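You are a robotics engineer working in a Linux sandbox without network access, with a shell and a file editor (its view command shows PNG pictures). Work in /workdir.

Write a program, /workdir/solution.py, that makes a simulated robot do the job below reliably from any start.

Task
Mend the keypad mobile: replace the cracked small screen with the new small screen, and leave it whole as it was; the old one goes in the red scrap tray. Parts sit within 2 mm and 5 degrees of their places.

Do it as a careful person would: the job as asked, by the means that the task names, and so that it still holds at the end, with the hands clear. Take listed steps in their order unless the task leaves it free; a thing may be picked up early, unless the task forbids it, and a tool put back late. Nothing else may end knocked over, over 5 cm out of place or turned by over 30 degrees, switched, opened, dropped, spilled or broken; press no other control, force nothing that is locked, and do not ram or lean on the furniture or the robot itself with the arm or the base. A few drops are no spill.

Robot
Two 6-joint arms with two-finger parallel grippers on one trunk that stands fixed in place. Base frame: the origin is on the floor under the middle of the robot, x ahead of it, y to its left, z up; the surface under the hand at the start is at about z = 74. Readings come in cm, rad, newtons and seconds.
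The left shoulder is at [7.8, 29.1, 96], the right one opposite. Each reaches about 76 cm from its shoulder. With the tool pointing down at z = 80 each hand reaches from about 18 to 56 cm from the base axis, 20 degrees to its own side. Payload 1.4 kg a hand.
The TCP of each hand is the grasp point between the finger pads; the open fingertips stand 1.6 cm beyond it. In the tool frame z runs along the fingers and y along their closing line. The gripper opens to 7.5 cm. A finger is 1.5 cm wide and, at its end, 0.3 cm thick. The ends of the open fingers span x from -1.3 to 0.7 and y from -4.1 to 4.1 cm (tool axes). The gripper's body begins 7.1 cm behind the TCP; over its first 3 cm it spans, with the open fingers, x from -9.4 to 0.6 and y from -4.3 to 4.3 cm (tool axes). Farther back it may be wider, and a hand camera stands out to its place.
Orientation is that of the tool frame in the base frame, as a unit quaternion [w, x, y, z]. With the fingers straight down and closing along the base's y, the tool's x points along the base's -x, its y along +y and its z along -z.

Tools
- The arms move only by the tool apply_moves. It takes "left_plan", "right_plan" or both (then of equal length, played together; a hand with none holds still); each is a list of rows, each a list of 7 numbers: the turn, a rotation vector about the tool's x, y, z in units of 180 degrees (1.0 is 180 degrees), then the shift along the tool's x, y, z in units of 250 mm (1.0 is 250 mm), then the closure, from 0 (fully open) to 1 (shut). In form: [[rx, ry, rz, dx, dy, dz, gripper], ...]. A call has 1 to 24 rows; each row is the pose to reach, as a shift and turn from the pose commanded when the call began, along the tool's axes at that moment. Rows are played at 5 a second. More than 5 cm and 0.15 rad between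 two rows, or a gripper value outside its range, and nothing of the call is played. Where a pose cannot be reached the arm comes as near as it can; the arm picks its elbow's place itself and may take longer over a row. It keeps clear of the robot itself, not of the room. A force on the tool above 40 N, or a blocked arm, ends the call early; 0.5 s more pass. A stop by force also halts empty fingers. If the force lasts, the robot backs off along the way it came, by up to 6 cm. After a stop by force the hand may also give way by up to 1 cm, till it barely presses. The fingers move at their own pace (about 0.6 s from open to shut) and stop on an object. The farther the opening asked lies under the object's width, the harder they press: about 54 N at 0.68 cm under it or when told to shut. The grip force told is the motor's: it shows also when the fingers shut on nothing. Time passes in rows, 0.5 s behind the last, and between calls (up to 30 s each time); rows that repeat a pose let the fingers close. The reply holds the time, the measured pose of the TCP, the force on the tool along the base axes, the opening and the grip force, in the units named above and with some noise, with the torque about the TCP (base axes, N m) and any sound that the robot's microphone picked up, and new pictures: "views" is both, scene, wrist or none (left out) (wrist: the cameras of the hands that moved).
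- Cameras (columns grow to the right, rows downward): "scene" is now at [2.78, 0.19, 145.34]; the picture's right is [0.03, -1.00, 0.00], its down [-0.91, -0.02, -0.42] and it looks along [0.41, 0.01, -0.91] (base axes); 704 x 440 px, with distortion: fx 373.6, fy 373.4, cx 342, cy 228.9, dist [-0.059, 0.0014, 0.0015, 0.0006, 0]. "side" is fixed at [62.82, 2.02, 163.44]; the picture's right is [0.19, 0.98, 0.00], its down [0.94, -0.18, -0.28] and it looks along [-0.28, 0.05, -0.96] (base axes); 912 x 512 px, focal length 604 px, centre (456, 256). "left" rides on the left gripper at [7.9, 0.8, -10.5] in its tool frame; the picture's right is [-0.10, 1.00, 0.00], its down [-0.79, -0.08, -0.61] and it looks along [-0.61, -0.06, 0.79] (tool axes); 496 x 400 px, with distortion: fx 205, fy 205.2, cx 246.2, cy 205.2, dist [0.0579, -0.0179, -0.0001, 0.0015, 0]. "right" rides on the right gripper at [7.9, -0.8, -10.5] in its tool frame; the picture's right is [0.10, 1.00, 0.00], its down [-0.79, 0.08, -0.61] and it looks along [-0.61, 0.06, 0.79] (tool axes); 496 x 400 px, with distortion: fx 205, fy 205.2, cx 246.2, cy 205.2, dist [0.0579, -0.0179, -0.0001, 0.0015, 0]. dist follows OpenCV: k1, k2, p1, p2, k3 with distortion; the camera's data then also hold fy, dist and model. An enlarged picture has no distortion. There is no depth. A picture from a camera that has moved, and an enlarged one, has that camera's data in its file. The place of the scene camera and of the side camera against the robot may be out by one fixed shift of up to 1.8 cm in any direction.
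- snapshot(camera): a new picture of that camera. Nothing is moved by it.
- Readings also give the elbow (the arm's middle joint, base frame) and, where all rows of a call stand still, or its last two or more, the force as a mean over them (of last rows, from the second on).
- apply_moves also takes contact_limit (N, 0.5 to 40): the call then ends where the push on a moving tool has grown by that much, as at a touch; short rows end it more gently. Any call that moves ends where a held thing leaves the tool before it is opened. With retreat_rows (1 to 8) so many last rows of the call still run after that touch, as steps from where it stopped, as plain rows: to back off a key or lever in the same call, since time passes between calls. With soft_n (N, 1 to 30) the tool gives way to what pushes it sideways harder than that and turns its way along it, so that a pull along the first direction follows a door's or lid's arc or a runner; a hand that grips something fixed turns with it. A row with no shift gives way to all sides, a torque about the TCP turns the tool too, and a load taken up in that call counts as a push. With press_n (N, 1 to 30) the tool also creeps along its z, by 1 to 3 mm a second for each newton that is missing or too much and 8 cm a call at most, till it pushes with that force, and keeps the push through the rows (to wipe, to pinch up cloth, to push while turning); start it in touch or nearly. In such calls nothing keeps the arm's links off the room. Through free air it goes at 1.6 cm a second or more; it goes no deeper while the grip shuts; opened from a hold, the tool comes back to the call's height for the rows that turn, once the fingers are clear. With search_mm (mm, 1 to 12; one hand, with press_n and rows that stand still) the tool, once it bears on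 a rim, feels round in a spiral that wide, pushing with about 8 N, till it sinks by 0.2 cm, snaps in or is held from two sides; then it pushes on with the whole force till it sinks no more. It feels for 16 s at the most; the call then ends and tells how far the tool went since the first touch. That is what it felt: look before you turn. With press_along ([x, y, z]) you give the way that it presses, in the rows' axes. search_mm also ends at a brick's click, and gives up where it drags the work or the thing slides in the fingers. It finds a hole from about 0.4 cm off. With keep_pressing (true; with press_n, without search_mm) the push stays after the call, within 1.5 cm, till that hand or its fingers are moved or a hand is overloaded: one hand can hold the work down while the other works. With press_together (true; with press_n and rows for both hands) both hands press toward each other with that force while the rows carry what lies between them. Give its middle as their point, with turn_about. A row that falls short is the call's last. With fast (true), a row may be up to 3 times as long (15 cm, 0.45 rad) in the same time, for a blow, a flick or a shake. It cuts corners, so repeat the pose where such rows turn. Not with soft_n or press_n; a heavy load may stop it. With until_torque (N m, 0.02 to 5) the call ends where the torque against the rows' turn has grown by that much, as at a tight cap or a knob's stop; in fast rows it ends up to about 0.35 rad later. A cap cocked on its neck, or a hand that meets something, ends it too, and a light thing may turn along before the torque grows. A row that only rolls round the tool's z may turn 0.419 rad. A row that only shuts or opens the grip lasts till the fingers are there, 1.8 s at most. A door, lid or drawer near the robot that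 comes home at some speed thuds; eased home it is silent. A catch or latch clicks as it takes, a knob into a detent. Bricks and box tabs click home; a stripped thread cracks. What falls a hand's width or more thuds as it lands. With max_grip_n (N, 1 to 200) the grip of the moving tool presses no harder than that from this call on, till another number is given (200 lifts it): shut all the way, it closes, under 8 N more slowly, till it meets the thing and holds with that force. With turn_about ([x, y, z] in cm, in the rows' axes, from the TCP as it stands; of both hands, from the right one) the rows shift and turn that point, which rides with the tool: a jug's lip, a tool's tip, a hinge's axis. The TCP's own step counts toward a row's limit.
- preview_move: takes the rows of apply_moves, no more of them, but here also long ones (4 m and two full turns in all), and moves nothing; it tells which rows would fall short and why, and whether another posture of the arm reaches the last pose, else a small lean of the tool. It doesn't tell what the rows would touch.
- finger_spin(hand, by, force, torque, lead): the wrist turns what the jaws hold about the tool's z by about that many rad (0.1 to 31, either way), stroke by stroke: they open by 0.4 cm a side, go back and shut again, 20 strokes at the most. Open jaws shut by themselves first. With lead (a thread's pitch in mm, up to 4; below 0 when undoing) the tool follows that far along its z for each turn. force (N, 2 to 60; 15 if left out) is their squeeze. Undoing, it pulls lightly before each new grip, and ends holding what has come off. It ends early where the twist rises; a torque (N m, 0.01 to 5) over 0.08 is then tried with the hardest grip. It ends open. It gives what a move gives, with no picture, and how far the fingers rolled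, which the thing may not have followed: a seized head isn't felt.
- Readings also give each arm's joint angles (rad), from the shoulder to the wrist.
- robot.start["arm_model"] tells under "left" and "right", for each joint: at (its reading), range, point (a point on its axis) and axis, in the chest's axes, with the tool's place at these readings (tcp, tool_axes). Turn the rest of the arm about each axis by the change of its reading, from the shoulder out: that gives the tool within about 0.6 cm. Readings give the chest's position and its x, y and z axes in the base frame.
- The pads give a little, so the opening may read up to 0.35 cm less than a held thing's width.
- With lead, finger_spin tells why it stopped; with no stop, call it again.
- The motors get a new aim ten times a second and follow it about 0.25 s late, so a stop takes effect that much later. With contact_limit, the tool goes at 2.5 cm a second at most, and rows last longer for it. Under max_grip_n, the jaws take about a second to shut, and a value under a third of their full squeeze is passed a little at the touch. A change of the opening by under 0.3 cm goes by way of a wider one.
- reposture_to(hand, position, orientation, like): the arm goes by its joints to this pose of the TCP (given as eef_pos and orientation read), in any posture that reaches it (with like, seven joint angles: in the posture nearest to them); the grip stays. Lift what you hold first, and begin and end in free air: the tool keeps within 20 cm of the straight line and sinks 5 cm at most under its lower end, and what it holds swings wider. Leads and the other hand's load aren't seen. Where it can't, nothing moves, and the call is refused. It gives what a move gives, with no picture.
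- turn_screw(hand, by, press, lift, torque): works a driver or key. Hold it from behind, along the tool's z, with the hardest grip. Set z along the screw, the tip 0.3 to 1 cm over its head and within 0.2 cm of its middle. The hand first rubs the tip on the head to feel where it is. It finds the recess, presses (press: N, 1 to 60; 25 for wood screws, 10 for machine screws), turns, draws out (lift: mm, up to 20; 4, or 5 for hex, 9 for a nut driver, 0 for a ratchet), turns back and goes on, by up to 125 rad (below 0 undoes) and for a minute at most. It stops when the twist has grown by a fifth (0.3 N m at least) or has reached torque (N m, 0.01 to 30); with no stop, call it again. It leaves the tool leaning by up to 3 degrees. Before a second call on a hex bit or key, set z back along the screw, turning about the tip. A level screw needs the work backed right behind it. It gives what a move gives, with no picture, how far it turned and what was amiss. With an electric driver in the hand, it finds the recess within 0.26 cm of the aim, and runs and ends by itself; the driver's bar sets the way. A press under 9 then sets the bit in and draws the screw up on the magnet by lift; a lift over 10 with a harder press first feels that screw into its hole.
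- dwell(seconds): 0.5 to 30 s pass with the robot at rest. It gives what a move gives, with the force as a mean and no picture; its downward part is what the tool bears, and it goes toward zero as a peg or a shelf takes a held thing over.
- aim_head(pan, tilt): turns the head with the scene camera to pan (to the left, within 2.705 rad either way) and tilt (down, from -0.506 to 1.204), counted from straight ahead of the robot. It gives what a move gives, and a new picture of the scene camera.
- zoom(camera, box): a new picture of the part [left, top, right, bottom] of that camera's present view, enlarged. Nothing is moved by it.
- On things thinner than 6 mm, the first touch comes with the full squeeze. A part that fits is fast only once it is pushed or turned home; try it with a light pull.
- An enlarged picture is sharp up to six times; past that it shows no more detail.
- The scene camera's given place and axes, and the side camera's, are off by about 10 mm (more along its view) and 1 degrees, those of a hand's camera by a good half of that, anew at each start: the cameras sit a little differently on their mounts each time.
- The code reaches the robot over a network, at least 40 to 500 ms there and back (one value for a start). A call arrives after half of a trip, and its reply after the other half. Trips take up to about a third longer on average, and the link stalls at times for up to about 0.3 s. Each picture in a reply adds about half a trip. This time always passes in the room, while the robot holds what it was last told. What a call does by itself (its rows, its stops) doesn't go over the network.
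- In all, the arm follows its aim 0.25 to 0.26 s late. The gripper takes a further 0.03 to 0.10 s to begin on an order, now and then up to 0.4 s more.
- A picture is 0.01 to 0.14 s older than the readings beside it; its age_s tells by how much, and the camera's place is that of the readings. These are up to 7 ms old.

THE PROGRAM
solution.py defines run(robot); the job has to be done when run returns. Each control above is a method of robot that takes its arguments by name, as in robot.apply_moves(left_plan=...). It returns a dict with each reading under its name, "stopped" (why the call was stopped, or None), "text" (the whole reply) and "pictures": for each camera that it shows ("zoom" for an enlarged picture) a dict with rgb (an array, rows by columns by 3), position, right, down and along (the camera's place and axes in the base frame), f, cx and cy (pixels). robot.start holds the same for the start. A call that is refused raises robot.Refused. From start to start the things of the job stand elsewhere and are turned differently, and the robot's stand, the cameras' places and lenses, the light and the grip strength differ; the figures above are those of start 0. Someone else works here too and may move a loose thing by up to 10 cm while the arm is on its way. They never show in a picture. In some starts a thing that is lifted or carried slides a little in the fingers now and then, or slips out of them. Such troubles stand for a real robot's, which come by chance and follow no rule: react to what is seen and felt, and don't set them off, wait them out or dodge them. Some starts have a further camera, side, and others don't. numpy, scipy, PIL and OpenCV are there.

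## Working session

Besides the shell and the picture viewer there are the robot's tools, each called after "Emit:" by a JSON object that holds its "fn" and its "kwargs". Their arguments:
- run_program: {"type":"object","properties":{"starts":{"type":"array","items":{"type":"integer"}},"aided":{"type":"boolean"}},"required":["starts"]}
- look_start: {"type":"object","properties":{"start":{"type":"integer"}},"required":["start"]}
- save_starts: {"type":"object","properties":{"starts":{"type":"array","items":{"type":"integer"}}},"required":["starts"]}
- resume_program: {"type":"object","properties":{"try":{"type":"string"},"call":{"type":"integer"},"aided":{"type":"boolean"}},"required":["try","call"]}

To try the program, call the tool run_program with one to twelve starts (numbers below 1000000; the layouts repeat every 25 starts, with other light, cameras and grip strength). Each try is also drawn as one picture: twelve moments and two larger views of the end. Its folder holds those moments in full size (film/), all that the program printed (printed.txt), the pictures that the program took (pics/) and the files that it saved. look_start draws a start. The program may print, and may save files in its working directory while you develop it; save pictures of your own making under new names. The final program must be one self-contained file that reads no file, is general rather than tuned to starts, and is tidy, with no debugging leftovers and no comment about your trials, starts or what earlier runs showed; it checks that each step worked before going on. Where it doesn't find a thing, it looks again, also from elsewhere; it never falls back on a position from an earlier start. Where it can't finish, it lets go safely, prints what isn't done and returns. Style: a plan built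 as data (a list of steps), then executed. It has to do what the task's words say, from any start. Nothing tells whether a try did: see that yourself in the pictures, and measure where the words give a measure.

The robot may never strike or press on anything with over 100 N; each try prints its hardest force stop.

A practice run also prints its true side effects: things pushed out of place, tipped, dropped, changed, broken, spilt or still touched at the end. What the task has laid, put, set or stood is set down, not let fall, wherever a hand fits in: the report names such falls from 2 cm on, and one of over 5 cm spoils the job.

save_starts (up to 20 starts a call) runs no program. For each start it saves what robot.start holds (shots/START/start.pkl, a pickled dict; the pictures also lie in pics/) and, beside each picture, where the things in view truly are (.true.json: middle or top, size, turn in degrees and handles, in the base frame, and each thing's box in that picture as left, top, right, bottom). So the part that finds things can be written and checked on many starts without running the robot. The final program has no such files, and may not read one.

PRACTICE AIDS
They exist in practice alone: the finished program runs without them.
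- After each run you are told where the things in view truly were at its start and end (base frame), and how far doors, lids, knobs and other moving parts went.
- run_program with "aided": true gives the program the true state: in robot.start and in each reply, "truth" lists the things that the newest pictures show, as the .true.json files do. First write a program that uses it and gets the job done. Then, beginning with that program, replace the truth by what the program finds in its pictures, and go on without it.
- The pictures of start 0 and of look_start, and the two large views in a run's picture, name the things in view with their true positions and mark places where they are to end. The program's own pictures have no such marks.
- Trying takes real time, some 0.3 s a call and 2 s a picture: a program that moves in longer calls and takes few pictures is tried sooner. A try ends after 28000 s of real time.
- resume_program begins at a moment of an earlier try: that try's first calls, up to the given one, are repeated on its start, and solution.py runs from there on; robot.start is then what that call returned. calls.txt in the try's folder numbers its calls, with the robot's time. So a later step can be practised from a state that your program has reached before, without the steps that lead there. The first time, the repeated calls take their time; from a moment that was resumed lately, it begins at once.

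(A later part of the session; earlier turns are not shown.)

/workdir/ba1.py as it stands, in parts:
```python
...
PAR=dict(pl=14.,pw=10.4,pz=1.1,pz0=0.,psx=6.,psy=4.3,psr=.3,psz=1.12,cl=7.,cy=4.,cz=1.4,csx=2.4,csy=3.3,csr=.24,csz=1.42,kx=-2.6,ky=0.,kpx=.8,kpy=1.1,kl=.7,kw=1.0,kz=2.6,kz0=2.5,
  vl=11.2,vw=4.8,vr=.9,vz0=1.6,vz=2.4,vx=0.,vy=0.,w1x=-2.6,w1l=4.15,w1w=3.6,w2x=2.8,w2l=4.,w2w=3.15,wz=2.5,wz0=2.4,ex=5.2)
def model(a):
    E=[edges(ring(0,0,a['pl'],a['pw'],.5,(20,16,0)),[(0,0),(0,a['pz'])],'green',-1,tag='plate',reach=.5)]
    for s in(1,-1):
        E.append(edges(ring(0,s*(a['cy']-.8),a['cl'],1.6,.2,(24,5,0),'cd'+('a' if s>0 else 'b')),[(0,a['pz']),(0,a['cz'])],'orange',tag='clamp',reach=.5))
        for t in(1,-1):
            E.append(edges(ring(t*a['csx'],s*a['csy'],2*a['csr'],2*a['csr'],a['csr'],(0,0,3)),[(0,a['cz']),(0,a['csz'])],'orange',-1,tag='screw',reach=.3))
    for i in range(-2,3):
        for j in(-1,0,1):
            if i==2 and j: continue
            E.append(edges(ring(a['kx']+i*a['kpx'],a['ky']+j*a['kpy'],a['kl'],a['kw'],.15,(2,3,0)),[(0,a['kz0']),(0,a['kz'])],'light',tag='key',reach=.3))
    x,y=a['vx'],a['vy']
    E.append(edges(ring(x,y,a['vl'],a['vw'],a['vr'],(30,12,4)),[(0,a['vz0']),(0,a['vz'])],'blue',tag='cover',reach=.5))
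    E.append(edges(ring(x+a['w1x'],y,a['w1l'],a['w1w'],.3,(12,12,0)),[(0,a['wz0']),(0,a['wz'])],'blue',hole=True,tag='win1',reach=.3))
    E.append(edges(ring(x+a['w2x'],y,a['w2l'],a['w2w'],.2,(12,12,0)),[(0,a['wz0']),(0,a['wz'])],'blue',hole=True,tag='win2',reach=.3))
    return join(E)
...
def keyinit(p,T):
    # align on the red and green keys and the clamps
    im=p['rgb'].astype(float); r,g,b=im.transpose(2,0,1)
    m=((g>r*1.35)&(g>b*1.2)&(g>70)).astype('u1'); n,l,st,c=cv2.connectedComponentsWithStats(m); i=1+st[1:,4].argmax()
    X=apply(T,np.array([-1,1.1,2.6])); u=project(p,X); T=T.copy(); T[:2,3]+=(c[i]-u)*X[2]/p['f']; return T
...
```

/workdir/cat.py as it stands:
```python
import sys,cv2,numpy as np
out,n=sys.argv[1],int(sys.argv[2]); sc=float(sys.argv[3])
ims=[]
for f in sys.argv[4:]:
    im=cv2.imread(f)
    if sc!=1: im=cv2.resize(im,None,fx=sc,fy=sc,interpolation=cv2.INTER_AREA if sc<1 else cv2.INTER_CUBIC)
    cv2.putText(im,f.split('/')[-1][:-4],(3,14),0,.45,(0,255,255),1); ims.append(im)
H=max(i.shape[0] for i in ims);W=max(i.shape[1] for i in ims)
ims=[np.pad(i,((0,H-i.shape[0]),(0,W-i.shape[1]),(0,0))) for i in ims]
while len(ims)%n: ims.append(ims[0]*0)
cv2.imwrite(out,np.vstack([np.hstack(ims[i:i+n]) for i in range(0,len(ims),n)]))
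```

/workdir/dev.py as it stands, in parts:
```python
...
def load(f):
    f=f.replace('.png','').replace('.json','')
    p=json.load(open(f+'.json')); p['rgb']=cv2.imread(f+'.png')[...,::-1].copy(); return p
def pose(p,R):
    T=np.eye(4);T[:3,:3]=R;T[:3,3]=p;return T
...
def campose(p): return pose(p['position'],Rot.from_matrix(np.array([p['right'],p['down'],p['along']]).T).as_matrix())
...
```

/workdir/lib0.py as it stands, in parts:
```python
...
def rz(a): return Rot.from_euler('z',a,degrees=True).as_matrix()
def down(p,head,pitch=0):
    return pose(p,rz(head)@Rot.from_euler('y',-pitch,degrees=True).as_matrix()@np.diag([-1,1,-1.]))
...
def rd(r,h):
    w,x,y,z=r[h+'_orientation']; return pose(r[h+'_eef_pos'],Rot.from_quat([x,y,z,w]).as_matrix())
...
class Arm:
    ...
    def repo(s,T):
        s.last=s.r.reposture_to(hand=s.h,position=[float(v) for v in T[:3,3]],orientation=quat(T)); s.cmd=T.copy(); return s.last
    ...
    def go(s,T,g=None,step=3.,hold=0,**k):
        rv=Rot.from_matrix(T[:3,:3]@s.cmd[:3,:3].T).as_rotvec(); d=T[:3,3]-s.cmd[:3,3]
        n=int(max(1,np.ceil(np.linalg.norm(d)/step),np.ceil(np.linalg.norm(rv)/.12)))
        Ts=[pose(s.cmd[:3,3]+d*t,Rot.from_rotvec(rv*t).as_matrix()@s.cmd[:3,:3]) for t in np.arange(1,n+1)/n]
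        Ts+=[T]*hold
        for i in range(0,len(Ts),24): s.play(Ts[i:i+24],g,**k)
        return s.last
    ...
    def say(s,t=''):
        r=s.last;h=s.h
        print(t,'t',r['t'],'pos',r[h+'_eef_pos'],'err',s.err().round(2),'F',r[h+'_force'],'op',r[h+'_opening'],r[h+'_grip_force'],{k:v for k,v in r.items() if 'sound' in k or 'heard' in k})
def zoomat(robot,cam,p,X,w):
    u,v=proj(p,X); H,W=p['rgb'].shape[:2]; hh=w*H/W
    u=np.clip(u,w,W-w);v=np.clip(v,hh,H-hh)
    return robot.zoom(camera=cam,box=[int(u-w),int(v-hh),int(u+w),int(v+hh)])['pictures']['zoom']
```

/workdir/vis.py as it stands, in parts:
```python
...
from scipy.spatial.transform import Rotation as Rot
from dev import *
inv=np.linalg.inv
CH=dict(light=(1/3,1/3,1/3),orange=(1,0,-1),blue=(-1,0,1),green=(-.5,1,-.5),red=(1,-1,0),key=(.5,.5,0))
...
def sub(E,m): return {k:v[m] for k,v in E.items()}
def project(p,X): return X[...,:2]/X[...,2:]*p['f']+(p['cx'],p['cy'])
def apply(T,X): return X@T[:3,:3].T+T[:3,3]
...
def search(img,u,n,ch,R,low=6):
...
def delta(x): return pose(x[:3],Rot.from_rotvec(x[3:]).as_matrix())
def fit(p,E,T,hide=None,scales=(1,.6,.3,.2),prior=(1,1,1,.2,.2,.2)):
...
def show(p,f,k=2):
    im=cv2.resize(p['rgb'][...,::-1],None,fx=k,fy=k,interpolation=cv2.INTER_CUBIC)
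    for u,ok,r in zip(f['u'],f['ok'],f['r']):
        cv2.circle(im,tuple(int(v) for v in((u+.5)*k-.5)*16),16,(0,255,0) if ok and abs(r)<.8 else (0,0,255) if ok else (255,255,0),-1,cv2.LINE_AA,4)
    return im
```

View /workdir/v/a.png

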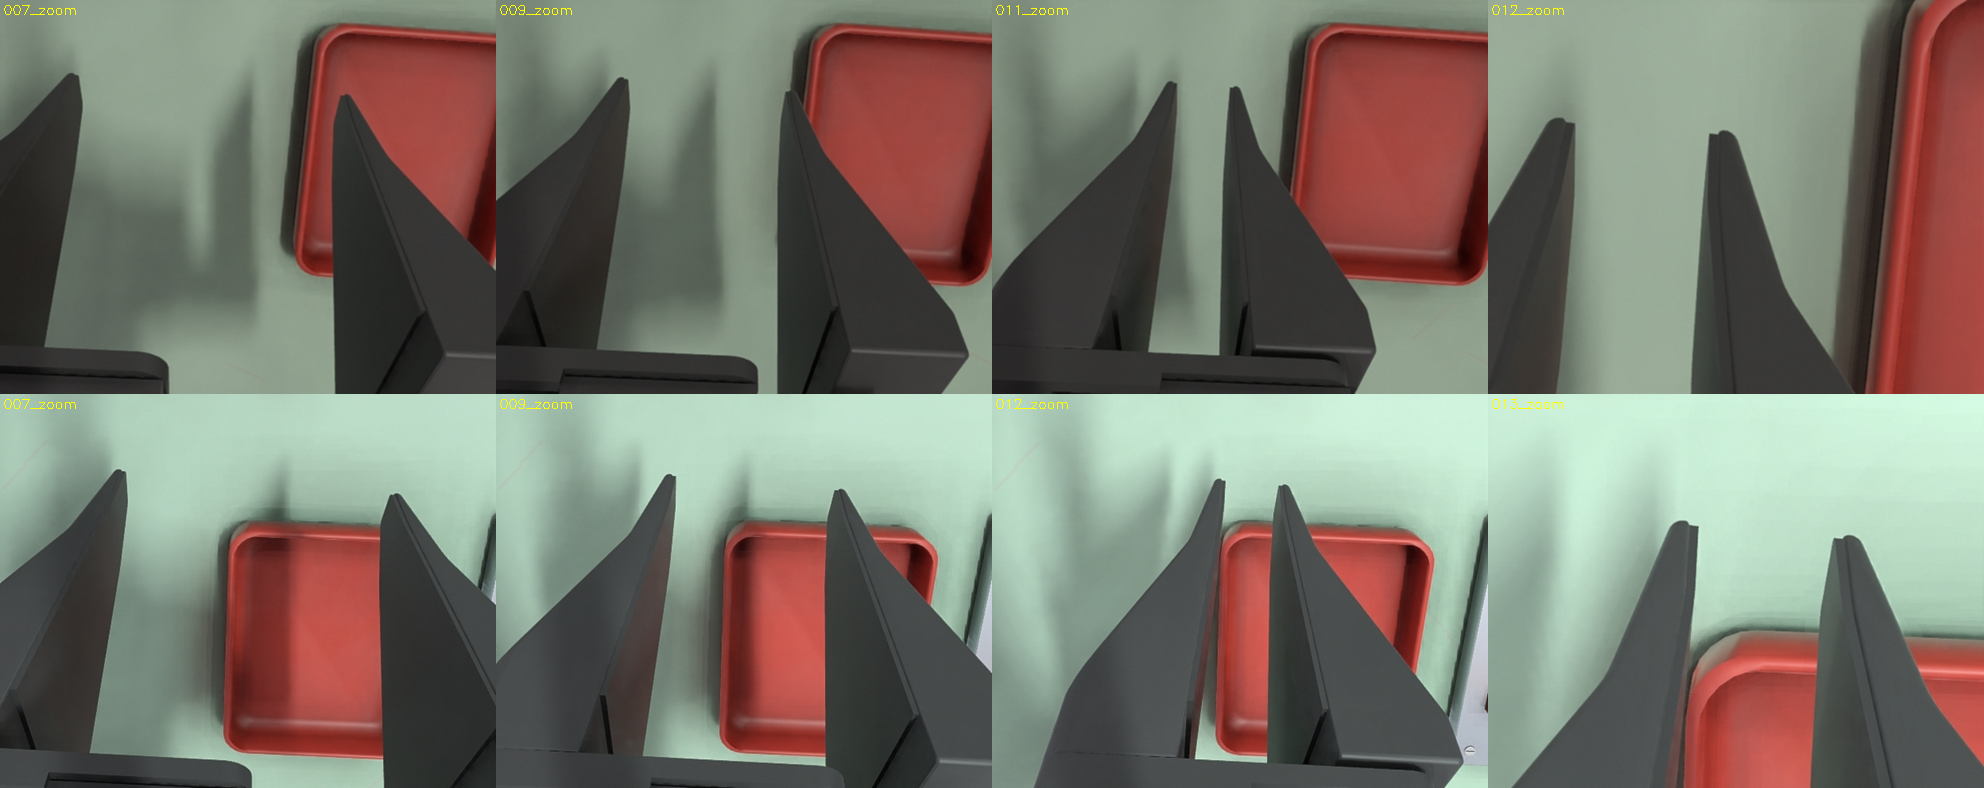

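```bash
cd /workdir; cat > fing0.py <<'E'
from vis import *
def mount(h):
    s=1 if h=='left' else -1
    return pose([7.9,.8*s,-10.5],Rot.from_matrix(np.array([[-.10*s,1,0],[-.79,-.08*s,-.61],[-.61,-.06*s,.79]]).T).as_matrix())
if __name__=='__main__':
  import pickle
  Cs={'left':[],'right':[]}
  for s in range(25):
    d=pickle.load(open(f'shots/{s}/start.pkl','rb'))
    for h in Cs:
        p=d['pictures'][h]; w,x,y,z=d[h+'_orientation']; Cs[h].append(inv(pose(d[h+'_eef_pos'],Rot.from_quat([x,y,z,w]).as_matrix()))@campose(p))
  for h in Cs: 
    print(np.mean(Cs[h],0).round(4)); print(Rot.from_matrix(np.mean(Cs[h],0)[:3,:3]).as_rotvec().round(4))
  for run in ('006_start7','006_start14'):
    F=sorted(glob.glob(f'runs/{run}/pics/*zoom.png'))[:3]; C=np.mean(Cs['right'],0)
    phis=np.radians(np.arange(29,60,.05)); ts=np.linspace(-.55,.65,2400)
    out=[]
    for f in F:
        p=load(f); D=np.stack(np.broadcast_arrays(-np.sin(phis)[:,None],ts[None],np.cos(phis)[:,None]),-1)@C[:3,:3]
        u=project(p,D).astype('f4'); im=cv2.remap(p['rgb'].max(2),u[...,0],u[...,1],1,borderValue=255)
        out.append(im)
    for i in range(0,len(phis),20 ):
        e=[]
        for im in out:
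            m=im[i]<115; k=np.flatnonzero(np.diff(m.astype(int))); e.append(ts[k])
        if all(len(x)==4 for x in e[1:]):
            rho=1.5/np.abs(e[1]-e[2]); ri=rho[1:3].mean(); ro=rho[[0,3]].mean(); ph=phis[i]
            print(round(np.degrees(ph),1),'in',np.array([7.9-ri*np.sin(ph),(e[2][2]-e[2][1])*ri/2-.75,-10.5+ri*np.cos(ph)]).round(2),'out',np.array([7.9-ro*np.sin(ph),(e[2][3]-e[2][0])*ro/2-.75,-10.5+ro*np.cos(ph)]).round(2),'cy',round(-(e[2][2]+e[2][1])*ri/2,2))
E
python3 fing0.py
```

```text
[[ -0.098  -0.787  -0.609   7.92 ]
 [  0.995  -0.077  -0.06    0.771]
 [ -0.     -0.612   0.791 -10.409]
 [  0.      0.      0.      1.   ]]
[-0.496 -0.547  1.602]
[[  0.097  -0.787  -0.609   7.928]
 [  0.995   0.077   0.059  -0.786]
 [  0.     -0.612   0.791 -10.471]
 [  0.      0.      0.      1.   ]]
[-0.533 -0.484  1.415]
33.0 in [0.46 0.02 0.96] out [0.54 0.31 0.83] cy -1.03
34.0 in [0.21 0.01 0.9 ] out [0.58 0.38 0.36] cy -1.03
54.0 in [-6.59  0.37  0.03] out [-1.46  3.51 -3.7 ] cy -0.93
55.0 in [-5.6   0.29 -1.05] out [-2.19  3.85 -3.44] cy -0.85
```

```bash
cd /workdir; cat > fing1.py <<'E'
from vis import *
C=pose([7.93,-.79,-10.47],Rot.from_rotvec([-0.533,-0.484,1.415]).as_matrix())
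F=sorted(glob.glob('runs/006_start8/pics/*zoom.png'))[:3]; Ps=[load(f) for f in F]
pts={'apex':[(346,95),(294,90),(243,86)],'in0':[(341,96),(290,91),(238,87)],'bend':[(333,126),(282,122),(231,120)],'kink':[(388,154),(329,151),(269,150)],'o2':[None,(458,312),(375,308)],'cor':[None,(472,355),(384,350)],
'Lapex':[(72,73),(125,77),(180,82)],'Lin0':[(78,75),(131,79),(185,83)],'Lbend':[(82,104),(133,108),(184,112)],'Lkink':[(18,127),(80,134),(143,139)]}
for k,v in pts.items():
    A=0;b=0
    for p,w,u in zip(Ps,(7.5,4.5,1.5),v):
        if u is None: continue
        d=C[:3,:3]@[(u[0]-p['cx'])/p['f'],(u[1]-p['cy'])/p['f'],1]; d/=np.linalg.norm(d); o=C[:3,3]-[0,w/2*(-1 if k[0]=='L' else 1),0]
        M=np.eye(3)-np.outer(d,d); A=A+M; b=b+M@o
    print(k,np.linalg.solve(A,b))
def ray(p,u): return C[:3,:3]@[(u[0]-p['cx'])/p['f'],(u[1]-p['cy'])/p['f'],1]
for u in[(333,160),(333,220),(334,300),(335,390)]:
    d=ray(Ps[0],u); print('inner',C[:3,3]+d*(3.75-.15-C[1,3])/d[1])
E
python3 fing1.py
```

```text
apex [ 0.483 -0.993  1.182]
in0 [ 0.444 -1.124  1.171]
bend [-0.39  -1.252  0.755]
kink [ 0.386 -0.303 -1.345]
o2 [ 0.548  1.401 -5.716]
cor [ 0.433  1.435 -6.42 ]
Lapex [ 0.506 -1.283  1.093]
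Lin0 [ 0.414 -1.146  1.174]
Lbend [-0.625 -1.158  1.214]
Lkink [ 0.313 -1.908 -1.278]
inner [-3.916  3.6    3.377]
inner [-5.19   3.6    1.487]
inner [-6.623  3.6   -0.892]
inner [-8.067  3.6   -3.257]
```

```bash
cd /workdir; cat > fing2.py <<'E'
from vis import *
from scipy.optimize import least_squares
import pickle
MOUNT={'left':pose([7.92,.78,-10.44],Rot.from_rotvec([-0.496,-0.547,1.602]).as_matrix()),'right':pose([7.92,-.78,-10.44],Rot.from_rotvec([-0.533,-0.484,1.415]).as_matrix())}
V=np.array([[.6,0,1.57],[-.45,0,1.5],[-1.3,0,.6],[-2.6,0,-1.4],[-4.6,0,-3.6],   # inner 0-4
 [.63,.04,1.55],[.63,.22,1.55],  # cap 5,6
 [.6,.32,1.35],[.55,.8,-.85],[.55,.83,-1.0],[.7,2.5,-5.2]])
SEG=[(0,1,5,(0,-1,0)),(1,2,6,(0,-1,0)),(2,3,8,(0,-1,0)),(3,4,8,(0,-1,0)),(5,6,4,(0,0,1)),(7,8,14,(0,1,0)),(9,10,16,(0,1,0))]
def fmodel(V,w):
    X=[];t=[];N=[];k=[]
    for s in(1,-1):
        for j,(a,b,n,o) in enumerate(SEG):
            f=(np.arange(n)+.5)/n; m=np.array([1,s,1])
            X.append((V[a]+(V[b]-V[a])*f[:,None]+[0,w/2,0])*m); t.append(np.tile((V[b]-V[a])*m,(n,1))); N.append(np.tile(o*m,(n,1))); k+=[j]*n
    return np.vstack(X),np.vstack(t),np.vstack(N),np.array(k)
def nrm(p,T,X,t,N):
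    u=project(p,apply(T,X)); tt=project(p,apply(T,X+.01*t))-u; nn=project(p,apply(T,X+.01*N))-u
    n=np.c_[tt[:,1],-tt[:,0]]; n/=np.linalg.norm(n,axis=1)[:,None]; return u,n*np.sign((n*nn).sum(1))[:,None]
def coarse(ps,ws,T,V):
    g=np.arange(-1.8,1.81,.15); G=np.stack(np.meshgrid(g,g,g),-1).reshape(-1,3); S=0
    for p,w in zip(ps,ws):
        X,t,N,k=fmodel(V,w); u,n=nrm(p,T,X,t,N); im=cv2.GaussianBlur(np.log(p['rgb'].max(2)+10.).astype('f4'),(0,0),p['f']/250)
        U=project(p,apply(T,X)[None]+G[:,None]).astype('f4'); n=(n*p['f']/110).astype('f4')
        f=lambda q:cv2.remap(im,q[...,0],q[...,1],1,borderMode=1)
        S=S+np.minimum(f(U+n)-f(U-n),.6).mean(1)
    return pose(G[S.argmax()],np.eye(3))@T
def meas(p,w,T,V,R):
    X,t,N,k=fmodel(V,w); u,n=nrm(p,T,X,t,N)
    d,b,ok=search(p['rgb'].astype('f4'),u,n,np.tile([-.5,-.3,-.2],(len(u),1)),np.full(len(u),R))
    c=inv(T)[:3,3]; ok&=~((k<4)&((X[:,1]-c[1])*np.sign(X[:,1])<.5))
    return dict(q=u+n*d[:,None],n=n,ok=ok&(b>10),u=u,r=d)
def rs(p,w,T,V,f): return ((f['q']-project(p,apply(T,fmodel(V,w)[0])))*f['n']).sum(1)[f['ok']]
def undist(p):
    K=np.array([[p['f'],0,p['cx']],[0,p['f'],p['cy']],[0,0,1]]); q=dict(p); q['rgb']=cv2.undistort(p['rgb'],K,np.array(p['dist'])); return q
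if __name__=='__main__':
  sets=[]
  for run in('006_start7','006_start8','006_start14','006_start21'):
    F=sorted(glob.glob(f'runs/{run}/pics/*zoom.png')); sets.append(['right',[load(f) for f in F],[7.5,4.5,1.5,1.5]])
  sets.append(['left',[load(f'runs/004_start0/pics/{i:03d}_zoom') for i in(10,12)]+[load('runs/005_start0/pics/005_zoom')],[7.5,3.75,7.5]])
  Ts=[coarse(ps[:2],ws,inv(MOUNT[h]),V) for h,ps,ws in sets]; V0=V.copy()
  for R in(10,8,5,3,2,2):
    fs=[[meas(p,w,T,V,R) for p,w in zip(ps,ws)] for (h,ps,ws),T in zip(sets,Ts)]
    def res(x):
        W=x[:V.size].reshape(-1,3); o=[(W-V0).ravel()*1.,W[:5,1]*100,(W[5,[0,2]]-V0[5,[0,2]])*100]
        for i,(h,ps,ws) in enumerate(sets):
            T=Ts[i]@delta(x[V.size+6*i:][:6]); o+=[rs(p,w,T,W,f) for p,w,f in zip(ps,ws,fs[i])]
            o.append(Rot.from_matrix((MOUNT[h]@T)[:3,:3]).as_rotvec(degrees=True)*.7)
        return np.concatenate(o)
    o=least_squares(res,np.r_[V.ravel(),np.zeros(30)],loss='cauchy',f_scale=R/5,max_nfev=12)
    V=o.x[:V.size].reshape(-1,3); Ts=[T@delta(o.x[V.size+6*i:][:6]) for i,T in enumerate(Ts)]
  print(V.round(3).tolist()); np.save('V.npy',V); ims=[]
  for (h,ps,ws),T in zip(sets,Ts):
    print(inv(T)[:3,3],Rot.from_matrix((MOUNT[h]@T)[:3,:3]).as_rotvec(degrees=True),[round(float(np.median(np.abs(rs(p,w,T,V,meas(p,w,T,V,2))))),2) for p,w in zip(ps,ws)])
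  for i,j in((0,0),(1,1),(2,3),(4,1)): p=sets[i][1][j]; ims.append(show(p,meas(p,sets[i][2][j],Ts[i],V,2))[:780])
  cv2.imwrite('v/a.png',cv2.resize(np.vstack([np.hstack(ims[:2]),np.hstack(ims[2:])]),None,fx=.7,fy=.7,interpolation=cv2.INTER_AREA))
  D=[]
  for s in range(25):
    d=pickle.load(open(f'shots/{s}/start.pkl','rb'))
    for h in MOUNT:
        p=undist(d['pictures'][h]); T=coarse([p],[7.5],inv(MOUNT[h]),V)
        for R in(4,2,2):
            f=meas(p,7.5,T,V,R); T=T@delta(least_squares(lambda x:np.r_[rs(p,7.5,T@delta(x),V,f),Rot.from_matrix((MOUNT[h]@T@delta(x))[:3,:3]).as_rotvec(degrees=True)*.15],np.zeros(6),loss='cauchy',f_scale=.4).x)
        D.append(np.r_[inv(T)[:3,3]-MOUNT[h][:3,3],Rot.from_matrix((MOUNT[h]@T)[:3,:3]).as_rotvec(degrees=True)])
  D=np.array(D); print(np.median(D,0),D.mean(0),D.std(0),np.abs(D).max(0))
E
time python3 fing2.py
```

```text
[[0.6, 0.01, 1.831], [-0.553, 0.01, 1.837], [-1.819, 0.011, 0.427], [-2.635, 0.062, -0.508], [-4.728, 0.203, -2.848], [0.63, 0.246, 1.575], [0.582, 0.253, 1.77], [0.543, 0.37, 1.353], [0.552, 0.758, -0.841], [0.583, 0.794, -1.02], [0.562, 2.559, -5.171]]
[ 7.864 -1.007 -9.65 ] [-0.204 -0.024  0.161] [0.07, 0.09, 0.24, 0.18]
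[ 8.002  0.347 -9.908] [ 0.169 -0.177 -0.248] [0.09, 0.1, 0.12, 0.82]
[  7.681  -0.647 -10.704] [-0.299  0.099 -0.29 ] [0.07, 0.12, 0.25, 0.19]
[ 7.504 -1.038 -9.57 ] [ 0.013 -0.032 -0.149] [0.06, 0.06, 0.21, 0.23]
[  8.721   1.035 -10.83 ] [ 0.085  0.301 -0.181] [0.1, 0.66, 0.07]
[-0.003 -0.004  0.343  0.145  0.117  0.103] [0.007 0.056 0.331 0.117 0.192 0.065] [0.46  0.38  0.53  0.303 0.36  0.348] [1.275 1.202 1.808 0.847 0.891 1.112]
real	1m59.288s
user	2m1.600s
sys	0m4.925s
```

View /workdir/v/a.png

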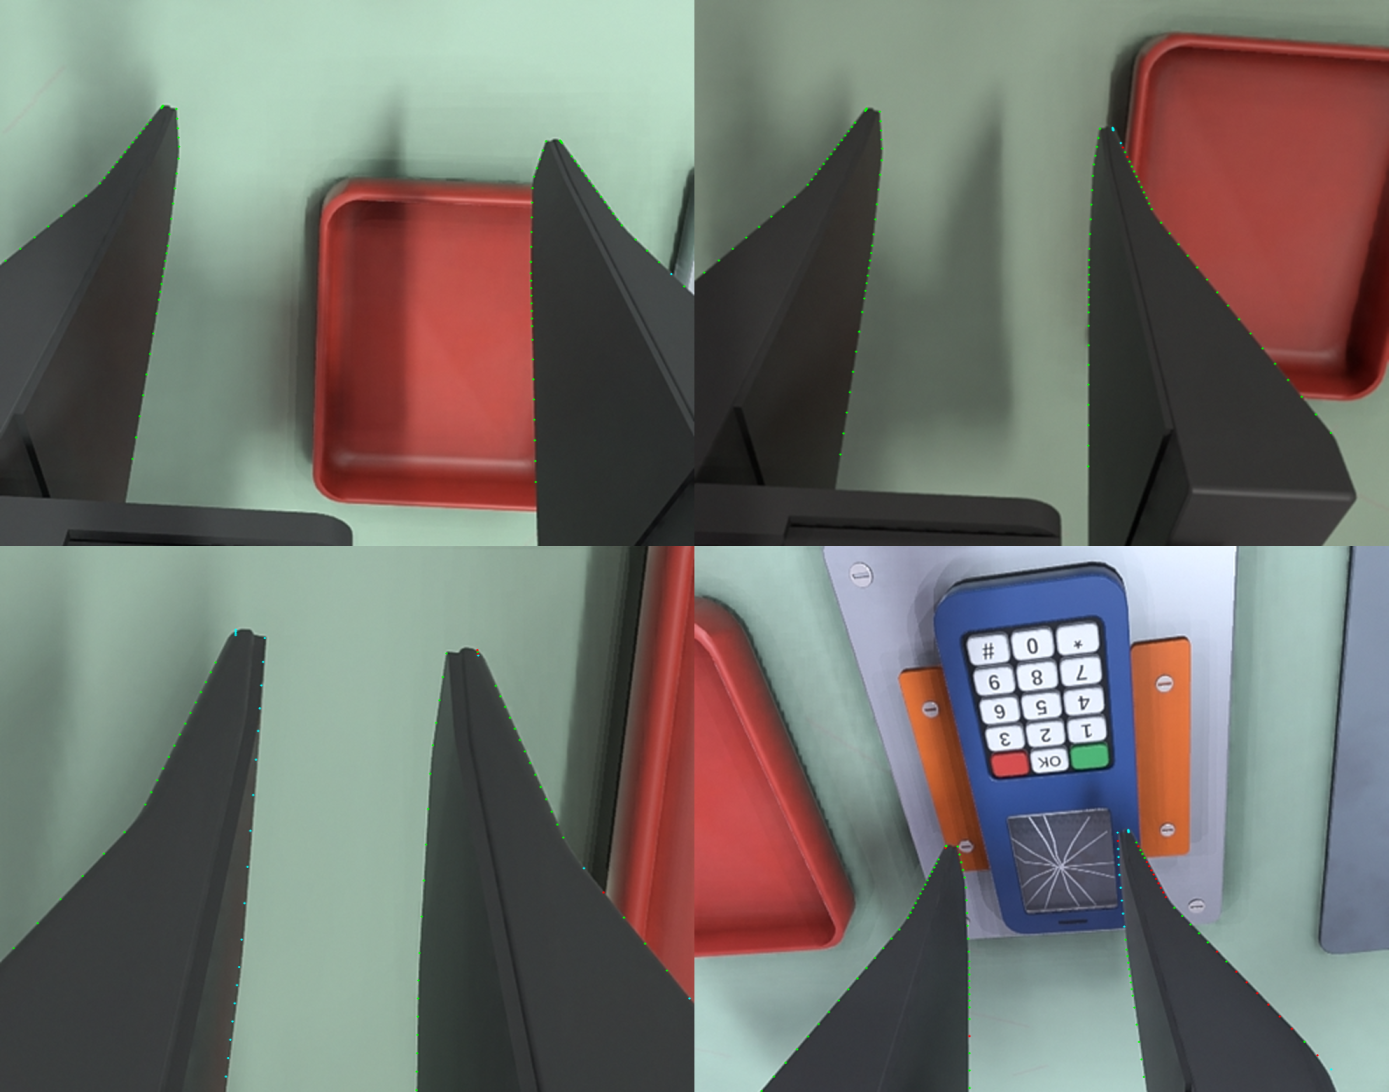

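```bash
cd /workdir; python3 - <<'E'
import re
v=open('vis.py').read().replace('from dev import *\n','')
l=open('lib0.py').read()
b=open('ba1.py').read()
mid='''
MOUNT={'left':pose([7.92,.78,-10.44],Rot.from_rotvec([-0.496,-0.547,1.602]).as_matrix()),'right':pose([7.92,-.78,-10.44],Rot.from_rotvec([-0.533,-0.484,1.415]).as_matrix())}
V=np.array([[.5,.01,1.597],[-.553,.01,1.602],[-1.819,.011,.192],[-2.635,.062,-.743],[-4.728,.203,-3.083],[.585,.12,1.53],[.585,.22,1.53],[.543,.37,1.118],[.552,.758,-1.076],[.583,.794,-1.255],[.562,2.559,-5.406]])
'''
f=open('fing2.py').read(); f=f[f.index('SEG='):f.index("if __name__")]
m=b[b.index('def model'):b.index("if __name__")]
par="PAR={'pl': 13.97, 'pw': 10.38, 'pz': 1.05, 'cl': 6.94, 'cy': 3.997, 'cz': 1.416, 'csx': 2.405, 'csy': 3.308, 'csr': 0.231, 'csz': 1.48, 'kx': -2.615, 'ky': 0.0, 'kpx': 0.803, 'kpy': 1.123, 'kl': 0.676, 'kw': 1.026, 'kz': 2.581, 'kz0': 2.581, 'vl': 11.2, 'vw': 4.803, 'vr': 0.865, 'vz0': 1.593, 'vz': 2.483, 'vx': 0.0, 'vy': -0.0, 'w1x': -2.614, 'w1l': 4.181, 'w1w': 3.582, 'w2x': 2.694, 'w2l': 3.945, 'w2w': 3.133, 'wz': 2.5, 'wz0': 2.499}\n"
ex='''
from scipy.optimize import least_squares
def calib(A):
    ps=[];ws=[]
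    for g in(0,.3):
        A.go(A.cmd,g=g,hold=4); ws.append(7.5*(1-g))
        ps.append(A.r.zoom(camera=A.h,box=[140,150,352,320])['pictures']['zoom'])
    T=coarse(ps,ws,inv(MOUNT[A.h]),V)
    for R in(8,4,2,2):
        fs=[meas(p,w,T,V,R) for p,w in zip(ps,ws)]
        T=T@delta(least_squares(lambda x:np.concatenate([rs(p,w,T@delta(x),V,f) for p,w,f in zip(ps,ws,fs)]+[Rot.from_matrix((MOUNT[A.h]@T@delta(x))[:3,:3]).as_rotvec(degrees=True)*.7]),np.zeros(6),loss='cauchy',f_scale=R/5).x)
    A.cam=inv(T); print('cam',A.cam[:3,3],Rot.from_matrix((MOUNT[A.h]@T)[:3,:3]).as_rotvec(degrees=True),[np.median(np.abs(rs(p,w,T,V,f))).round(2) for p,w,f in zip(ps,ws,fs)])
def vec(T): return np.r_[T[:3,3],Rot.from_matrix(T[:3,:3]).as_rotvec(degrees=True)]
def shot(A,Tw,pts,pad=8):
    T=inv(rd(A.last,A.h)@A.cam)@Tw; u=project(dict(f=205,cx=246.2,cy=205.2),apply(T,np.array(pts,float)))
    c=(u.max(0)+u.min(0))/2; h=(u.max(0)-u.min(0))/2+pad; w=min(max(h[0],h[1]*1.24,42),248); h=np.array([w,w/1.24]); c=np.clip(c,h,[496,400]-h)
    p=A.r.zoom(camera=A.h,box=[int(v) for v in np.r_[c-h,c+h]])['pictures']['zoom']
    A.read=campose(p)@inv(MOUNT[A.h]); return p
JP=[(x,y,z) for x in(-5,5) for y in(-4.2,4.2) for z in(1,2.5)]
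def look(A,J,E,first=False):
    p=shot(A,J,JP,40 if first else 6); T=inv(A.read@A.cam)@J
    if first:
        T=keyinit(p,T); T,f=fit(p,sub(E,np.isin(E['tag'],['plate','clamp','cover'])),T,hide,(2,1.5,1,.5))
    T,f=fit(p,E,T,hide); A.p=p;A.Tc=T
    A.inj=inv(T)@inv(A.cam)
    return A.read@A.cam@T
def servo(A,J,E,G,n=4,tol=.04):
    for i in range(n):
        A.go(J@G if i==0 else pose(A.cmd[:3,3]+(J@G)[:3,3]-A.read[:3,3],(J@G)[:3,:3]),hold=1)
        J=look(A,J,E); e=vec(A.inj@inv(G)); e[:3]=A.inj[:3,3]-G[:3,3]
        print('servo',e.round(2),'J',vec(J).round(2),'mount',vec(inv(rd(A.last,A.h))@A.read).round(2),A.last[A.h+'_force'])
        if np.abs(e[:3]).max()<tol: break
    return J
'''
open('lib1.py','w').write(l+v+mid+f+par+m+ex)
E
cat lib1.py - > solution.py <<'E'
def run(robot):
    L=Arm(robot,'left');R=Arm(robot,'right')
    R.repo(down([30,-35,100],0))
    J=pose([38.4,9.4,74],rz(45)); E=model(PAR)
    L.repo(J@down([0,0,10],0)); calib(L)
    J=look(L,J,E,True); print(vec(J))
    L.g=1-5.6/7.5
    J=servo(L,J,E,down([0,0,5.5],0),2)
    J=servo(L,J,E,down([0,0,4.4],0),3)
    J=servo(L,J,E,down([0,0,1.75+1.6],0),4)
    L.go(L.cmd,g=1,hold=6,max_grip_n=25); print(L.last['text'])
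    jig=sub(E,np.isin(E['tag'],['plate','clamp','screw'])); cov=sub(E,np.isin(E['tag'],['cover','win1','win2']))
    for i in range(14):
        J=look(L,J,jig); Tc,f=fit(L.p,cov,L.Tc)
        print(i,'tool',L.inj[:3,3],'cover',vec(inv(L.Tc)@Tc).round(2)); L.say()
        if L.inj[2,3]>4: break
        L.go(pose(L.cmd[:3,3]+J[:3,2]*.3,L.cmd[:3,:3]))
        if 'sound' in L.last['text'] or 'click' in L.last['text']: print(L.last['text'])
    L.go(pose(L.cmd[:3,3]+J[:3,2]*2,L.cmd[:3,:3])); shot(L,J,JP)
    L.go(pose(L.cmd[:3,3]+J[:3,1]*7,L.cmd[:3,:3])); shot(L,J,JP)
    r=robot.aim_head(pan=0.2,tilt=1.1); p=r['pictures']['scene']
    zoomat(robot,'scene',p,[38.4,9.4,76],55)
    p=robot.snapshot(camera='side')['pictures']['side']
    zoomat(robot,'side',p,[38.4,9.4,76],76)
E
```

```text
(no output)
```

Emit:
{"fn": "run_program", "kwargs": {"starts": [0]}}

```text
start 0: the program ran to its end; ended at 36 s after 43 calls; force stops 0; side effects: kp cover is still touched; picture: runs/007_start0/film.png
truly, at the start (base frame, cm): keypad middle [36.6, 7.6, 76.2], turned -45.0 degrees; new small screen middle [20.9, 10.1, 75.2], turned -41.0 degrees; front cover middle [38.4, 9.4, 76.0], turned -45.0 degrees; cracked small screen middle [40.2, 11.2, 76.0], turned -45.0 degrees; scrap top [47.6, 0.2, 74.4], turned -45.0 degrees; parts mat middle [26.7, 16.7, 74.5], turned -41.0 degrees; charging port board middle [19.3, 27.8, 75.2], turned -48.0 degrees; earpiece middle [15.6, 24.1, 75.2], turned -42.0 degrees; fingerprint sensor plate middle [23.0, 31.5, 75.0], turned -47.0 degrees; red scrap tray middle [47.6, 0.2, 75.1], turned -45.0 degrees; small main board middle [26.8, 35.3, 75.2], turned -43.0 degrees; parts mat middle [16.5, 30.6, 74.5], turned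 -45.0 degrees; twin camera middle [14.6, 34.7, 75.3], turned -49.0 degrees; compact battery middle [19.9, 39.9, 75.3], turned -47.0 degrees; leaflet middle [63.7, 30.4, 87.3], turned -41.0 degrees
truly, at the end (base frame, cm): keypad middle [36.6, 7.6, 76.2], turned -45.0 degrees; new small screen middle [20.9, 10.1, 75.2], turned -41.0 degrees; screen clip middle [40.2, 11.2, 76.1], turned -45.0 degrees; front cover middle [33.4, 14.0, 79.8], turned -45.0 degrees; cracked small screen middle [40.2, 11.2, 76.0], turned -45.0 degrees; scrap top [47.6, 0.2, 74.4], turned -45.0 degrees; parts mat middle [26.7, 16.7, 74.5], turned -41.0 degrees; charging port board middle [19.3, 27.8, 75.2], turned -48.0 degrees; red scrap tray middle [47.6, 0.2, 75.1], turned -45.0 degrees; fingerprint sensor plate middle [23.0, 31.5, 75.0], turned -47.0 degrees; small main board middle [26.8, 35.3, 75.2], turned -43.0 degrees; parts mat middle [16.5, 30.6, 74.5], turned -45.0 degrees; twin camera middle [14.6, 34.7, 75.3], turned -49.0 degrees; compact battery middle [19.9, 39.9, 75.3], turned -47.0 degrees; leaflet middle [63.7, 30.4, 87.3], turned -41.0 degrees
.75  3.1   2.6  46.96] mount [-0.01  0.06  0.06 -0.1  -0.06 -0.05] [-0.3, 0.0, 1.1]
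servo [-0.    0.05  0.16 -0.3  -0.1  -0.26] J [38.41 10.07 73.73  3.11  2.62 46.95] mount [ 0.    0.06  0.06 -0.11 -0.12 -0.05] [-0.4, -0.7, 0.5]
servo [-0.01  0.09 -0.07 -0.15 -0.03 -0.25] J [38.45 10.06 73.74  3.13  2.59 46.94] mount [-0.02  0.05  0.05 -0.05  0.02 -0.04] [-1.0, 0.3, 0.3]
servo [ 0.02 -0.   -0.01 -0.25 -0.07 -0.25] J [38.47 10.07 73.77  3.14  2.61 46.91] mount [-0.06  0.05  0.02 -0.08 -0.06 -0.02] [-1.3, 0.1, 0.2]
t: 24.1
left_eef_pos: [38.7, 9.89, 77.07]
left_orientation: [-0.022, -0.398, 0.917, 0.027]
left_force: [0.4, 0.0, 0.0]
left_mean force: [0.29, -0.05, 0.39]
left_ft_torque: [0.02, 0.0, 0.02]
left_opening: 4.72
left_grip_force: 26.5
left_joint angles: [0.442, 0.764, 0.0, 1.641, 0.806, 1.573, 1.262]
left_elbow: [24.45, 21.55, 114.98]
right_eef_pos: [30.05, -35.13, 99.95]
right_orientation: [-0.001, 0.001, 1.0, -0.005]
right_force: [0.3, -0.7, 0.5]
right_mean force: [0.49, -0.13, 0.15]
right_ft_torque: [-0.05, 0.0, 0.02]
right_opening: 7.51
right_grip_force: 0.0
right_joint angles: [-0.175, 0.066, 0.0, 1.681, 1.396, 1.58, -0.173]
right_elbow: [9.53, -30.53, 122.28]
left joints allow a turn about the tool's z of: [3.491, -0.698]
chest position: [0.01, -0.0, 96.0]
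chest axes: [[1.0, 0.0, 0.0], [0.0, 1.0, 0.0], [0.0, 0.0, 1.0]]
head pan, tilt: [0.026, 1.143]
0 tool [ 0.035 -0.005  3.272] cover [ 0.   -0.01 -0.   -0.3  -0.05 -0.03]
 t 24.1 pos [38.7, 9.89, 77.07] err [ 0.   -0.06  0.08  0.05  0.02 -0.03] F [0.4, 0.0, 0.0] op 4.72 26.5 {}
1 tool [ 0.038 -0.006  3.272] cover [ 0.   -0.01 -0.01 -0.28  0.03 -0.  ]
 t 25.4 pos [38.67, 9.9, 77.1] err [-0.05 -0.04 -0.19  0.05  0.02 -0.03] F [1.1, -0.6, -2.5] op 4.72 25.8 {}
2 tool [ 0.036 -0.006  3.272] cover [ 0.   -0.01 -0.   -0.22 -0.04 -0.  ]
 t 26.7 pos [38.65, 9.92, 77.1] err [-0.09 -0.01 -0.49  0.11  0.17 -0.03] F [0.3, 0.4, -3.1] op 4.72 25.3 {}
3 tool [ 0.036 -0.005  3.272] cover [ 0.   -0.01 -0.   -0.26 -0.01 -0.01]
 t 28.1 pos [38.63, 9.96, 77.11] err [-0.13  0.04 -0.78  0.11  0.17 -0.03] F [0.5, 0.0, -4.2] op 4.72 26.7 {}
4 tool [ 0.035 -0.005  3.272] cover [ 0.   -0.01 -0.   -0.3  -0.04 -0.01]
 t 29.3 pos [38.62, 9.98, 77.13] err [-0.16  0.07 -1.06  0.17  0.32 -0.03] F [0.3, -0.7, -6.6] op 4.72 25.9 {}
5 tool [ 0.093 -0.199  4.521] cover [ 0.44  0.44 -0.55 11.67  0.19 -0.05]
 t 30.7 pos [38.89, 9.87, 78.32] err [ 0.09 -0.03 -0.17 -0.11 -0.18  0.12] F [-0.7, 0.0, -0.9] op 4.72 26.7 {'heard': 'pop'}
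```

```bash
cd /workdir; R=$(ls -d runs/*|tail -1); echo $R; grep -v -E '^(right_|chest|head|left_(joint|elbow|ori))' $R/printed.txt | head -60;  python3 cat.py v/a.png 3 1 $(ls $R/pics/*zoom.png | tail -6)
```

```text
runs/007_start0
cam [  8.693   0.994 -11.082] [ 0.152  0.163 -0.047] [np.float64(0.17), np.float64(0.57)]
[38.065 10.286 73.704  2.85   2.68  46.87 ]
servo [-0.17  0.37 -0.08 -0.14 -0.11 -0.35] J [38.34 10.16 73.75  3.08  2.63 46.97] mount [-0.    0.06  0.01 -0.14 -0.06  0.03] [-0.2, 1.1, 0.2]
servo [-0.03 -0.01 -0.07 -0.26 -0.14 -0.34] J [38.35 10.18 73.75  3.11  2.67 46.96] mount [-0.03  0.06  0.05 -0.17 -0.1   0.03] [-1.1, 0.2, -0.2]
servo [-0.03  0.08  0.13 -0.3  -0.13 -0.3 ] J [38.39 10.11 73.75  3.1   2.64 46.98] mount [ 0.02  0.07  0.03 -0.11 -0.12 -0.03] [0.0, -0.5, 0.5]
servo [-0.04  0.12 -0.11 -0.09 -0.06 -0.27] J [38.41 10.11 73.76  3.11  2.61 46.93] mount [-0.04  0.07  0.04 -0.1   0.01 -0.01] [-0.4, 0.1, 0.8]
servo [ 0.02 -0.04 -0.08 -0.19 -0.08 -0.27] J [38.39 10.12 73.75  3.1   2.6  46.96] mount [-0.01  0.06  0.06 -0.1  -0.06 -0.05] [-0.3, 0.0, 1.1]
servo [-0.    0.05  0.16 -0.3  -0.1  -0.26] J [38.41 10.07 73.73  3.11  2.62 46.95] mount [ 0.    0.06  0.06 -0.11 -0.12 -0.05] [-0.4, -0.7, 0.5]
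servo [-0.01  0.09 -0.07 -0.15 -0.03 -0.25] J [38.45 10.06 73.74  3.13  2.59 46.94] mount [-0.02  0.05  0.05 -0.05  0.02 -0.04] [-1.0, 0.3, 0.3]
servo [ 0.02 -0.   -0.01 -0.25 -0.07 -0.25] J [38.47 10.07 73.77  3.14  2.61 46.91] mount [-0.06  0.05  0.02 -0.08 -0.06 -0.02] [-1.3, 0.1, 0.2]
t: 24.1
left_eef_pos: [38.7, 9.89, 77.07]
left_force: [0.4, 0.0, 0.0]
left_mean force: [0.29, -0.05, 0.39]
left_ft_torque: [0.02, 0.0, 0.02]
left_opening: 4.72
left_grip_force: 26.5
left joints allow a turn about the tool's z of: [3.491, -0.698]
0 tool [ 0.035 -0.005  3.272] cover [ 0.   -0.01 -0.   -0.3  -0.05 -0.03]
 t 24.1 pos [38.7, 9.89, 77.07] err [ 0.   -0.06  0.08  0.05  0.02 -0.03] F [0.4, 0.0, 0.0] op 4.72 26.5 {}
1 tool [ 0.038 -0.006  3.272] cover [ 0.   -0.01 -0.01 -0.28  0.03 -0.  ]
 t 25.4 pos [38.67, 9.9, 77.1] err [-0.05 -0.04 -0.19  0.05  0.02 -0.03] F [1.1, -0.6, -2.5] op 4.72 25.8 {}
2 tool [ 0.036 -0.006  3.272] cover [ 0.   -0.01 -0.   -0.22 -0.04 -0.  ]
 t 26.7 pos [38.65, 9.92, 77.1] err [-0.09 -0.01 -0.49  0.11  0.17 -0.03] F [0.3, 0.4, -3.1] op 4.72 25.3 {}
3 tool [ 0.036 -0.005  3.272] cover [ 0.   -0.01 -0.   -0.26 -0.01 -0.01]
 t 28.1 pos [38.63, 9.96, 77.11] err [-0.13  0.04 -0.78  0.11  0.17 -0.03] F [0.5, 0.0, -4.2] op 4.72 26.7 {}
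4 tool [ 0.035 -0.005  3.272] cover [ 0.   -0.01 -0.   -0.3  -0.04 -0.01]
 t 29.3 pos [38.62, 9.98, 77.13] err [-0.16  0.07 -1.06  0.17  0.32 -0.03] F [0.3, -0.7, -6.6] op 4.72 25.9 {}
5 tool [ 0.093 -0.199  4.521] cover [ 0.44  0.44 -0.55 11.67  0.19 -0.05]
 t 30.7 pos [38.89, 9.87, 78.32] err [ 0.09 -0.03 -0.17 -0.11 -0.18  0.12] F [-0.7, 0.0, -0.9] op 4.72 26.7 {'heard': 'pop'}
```

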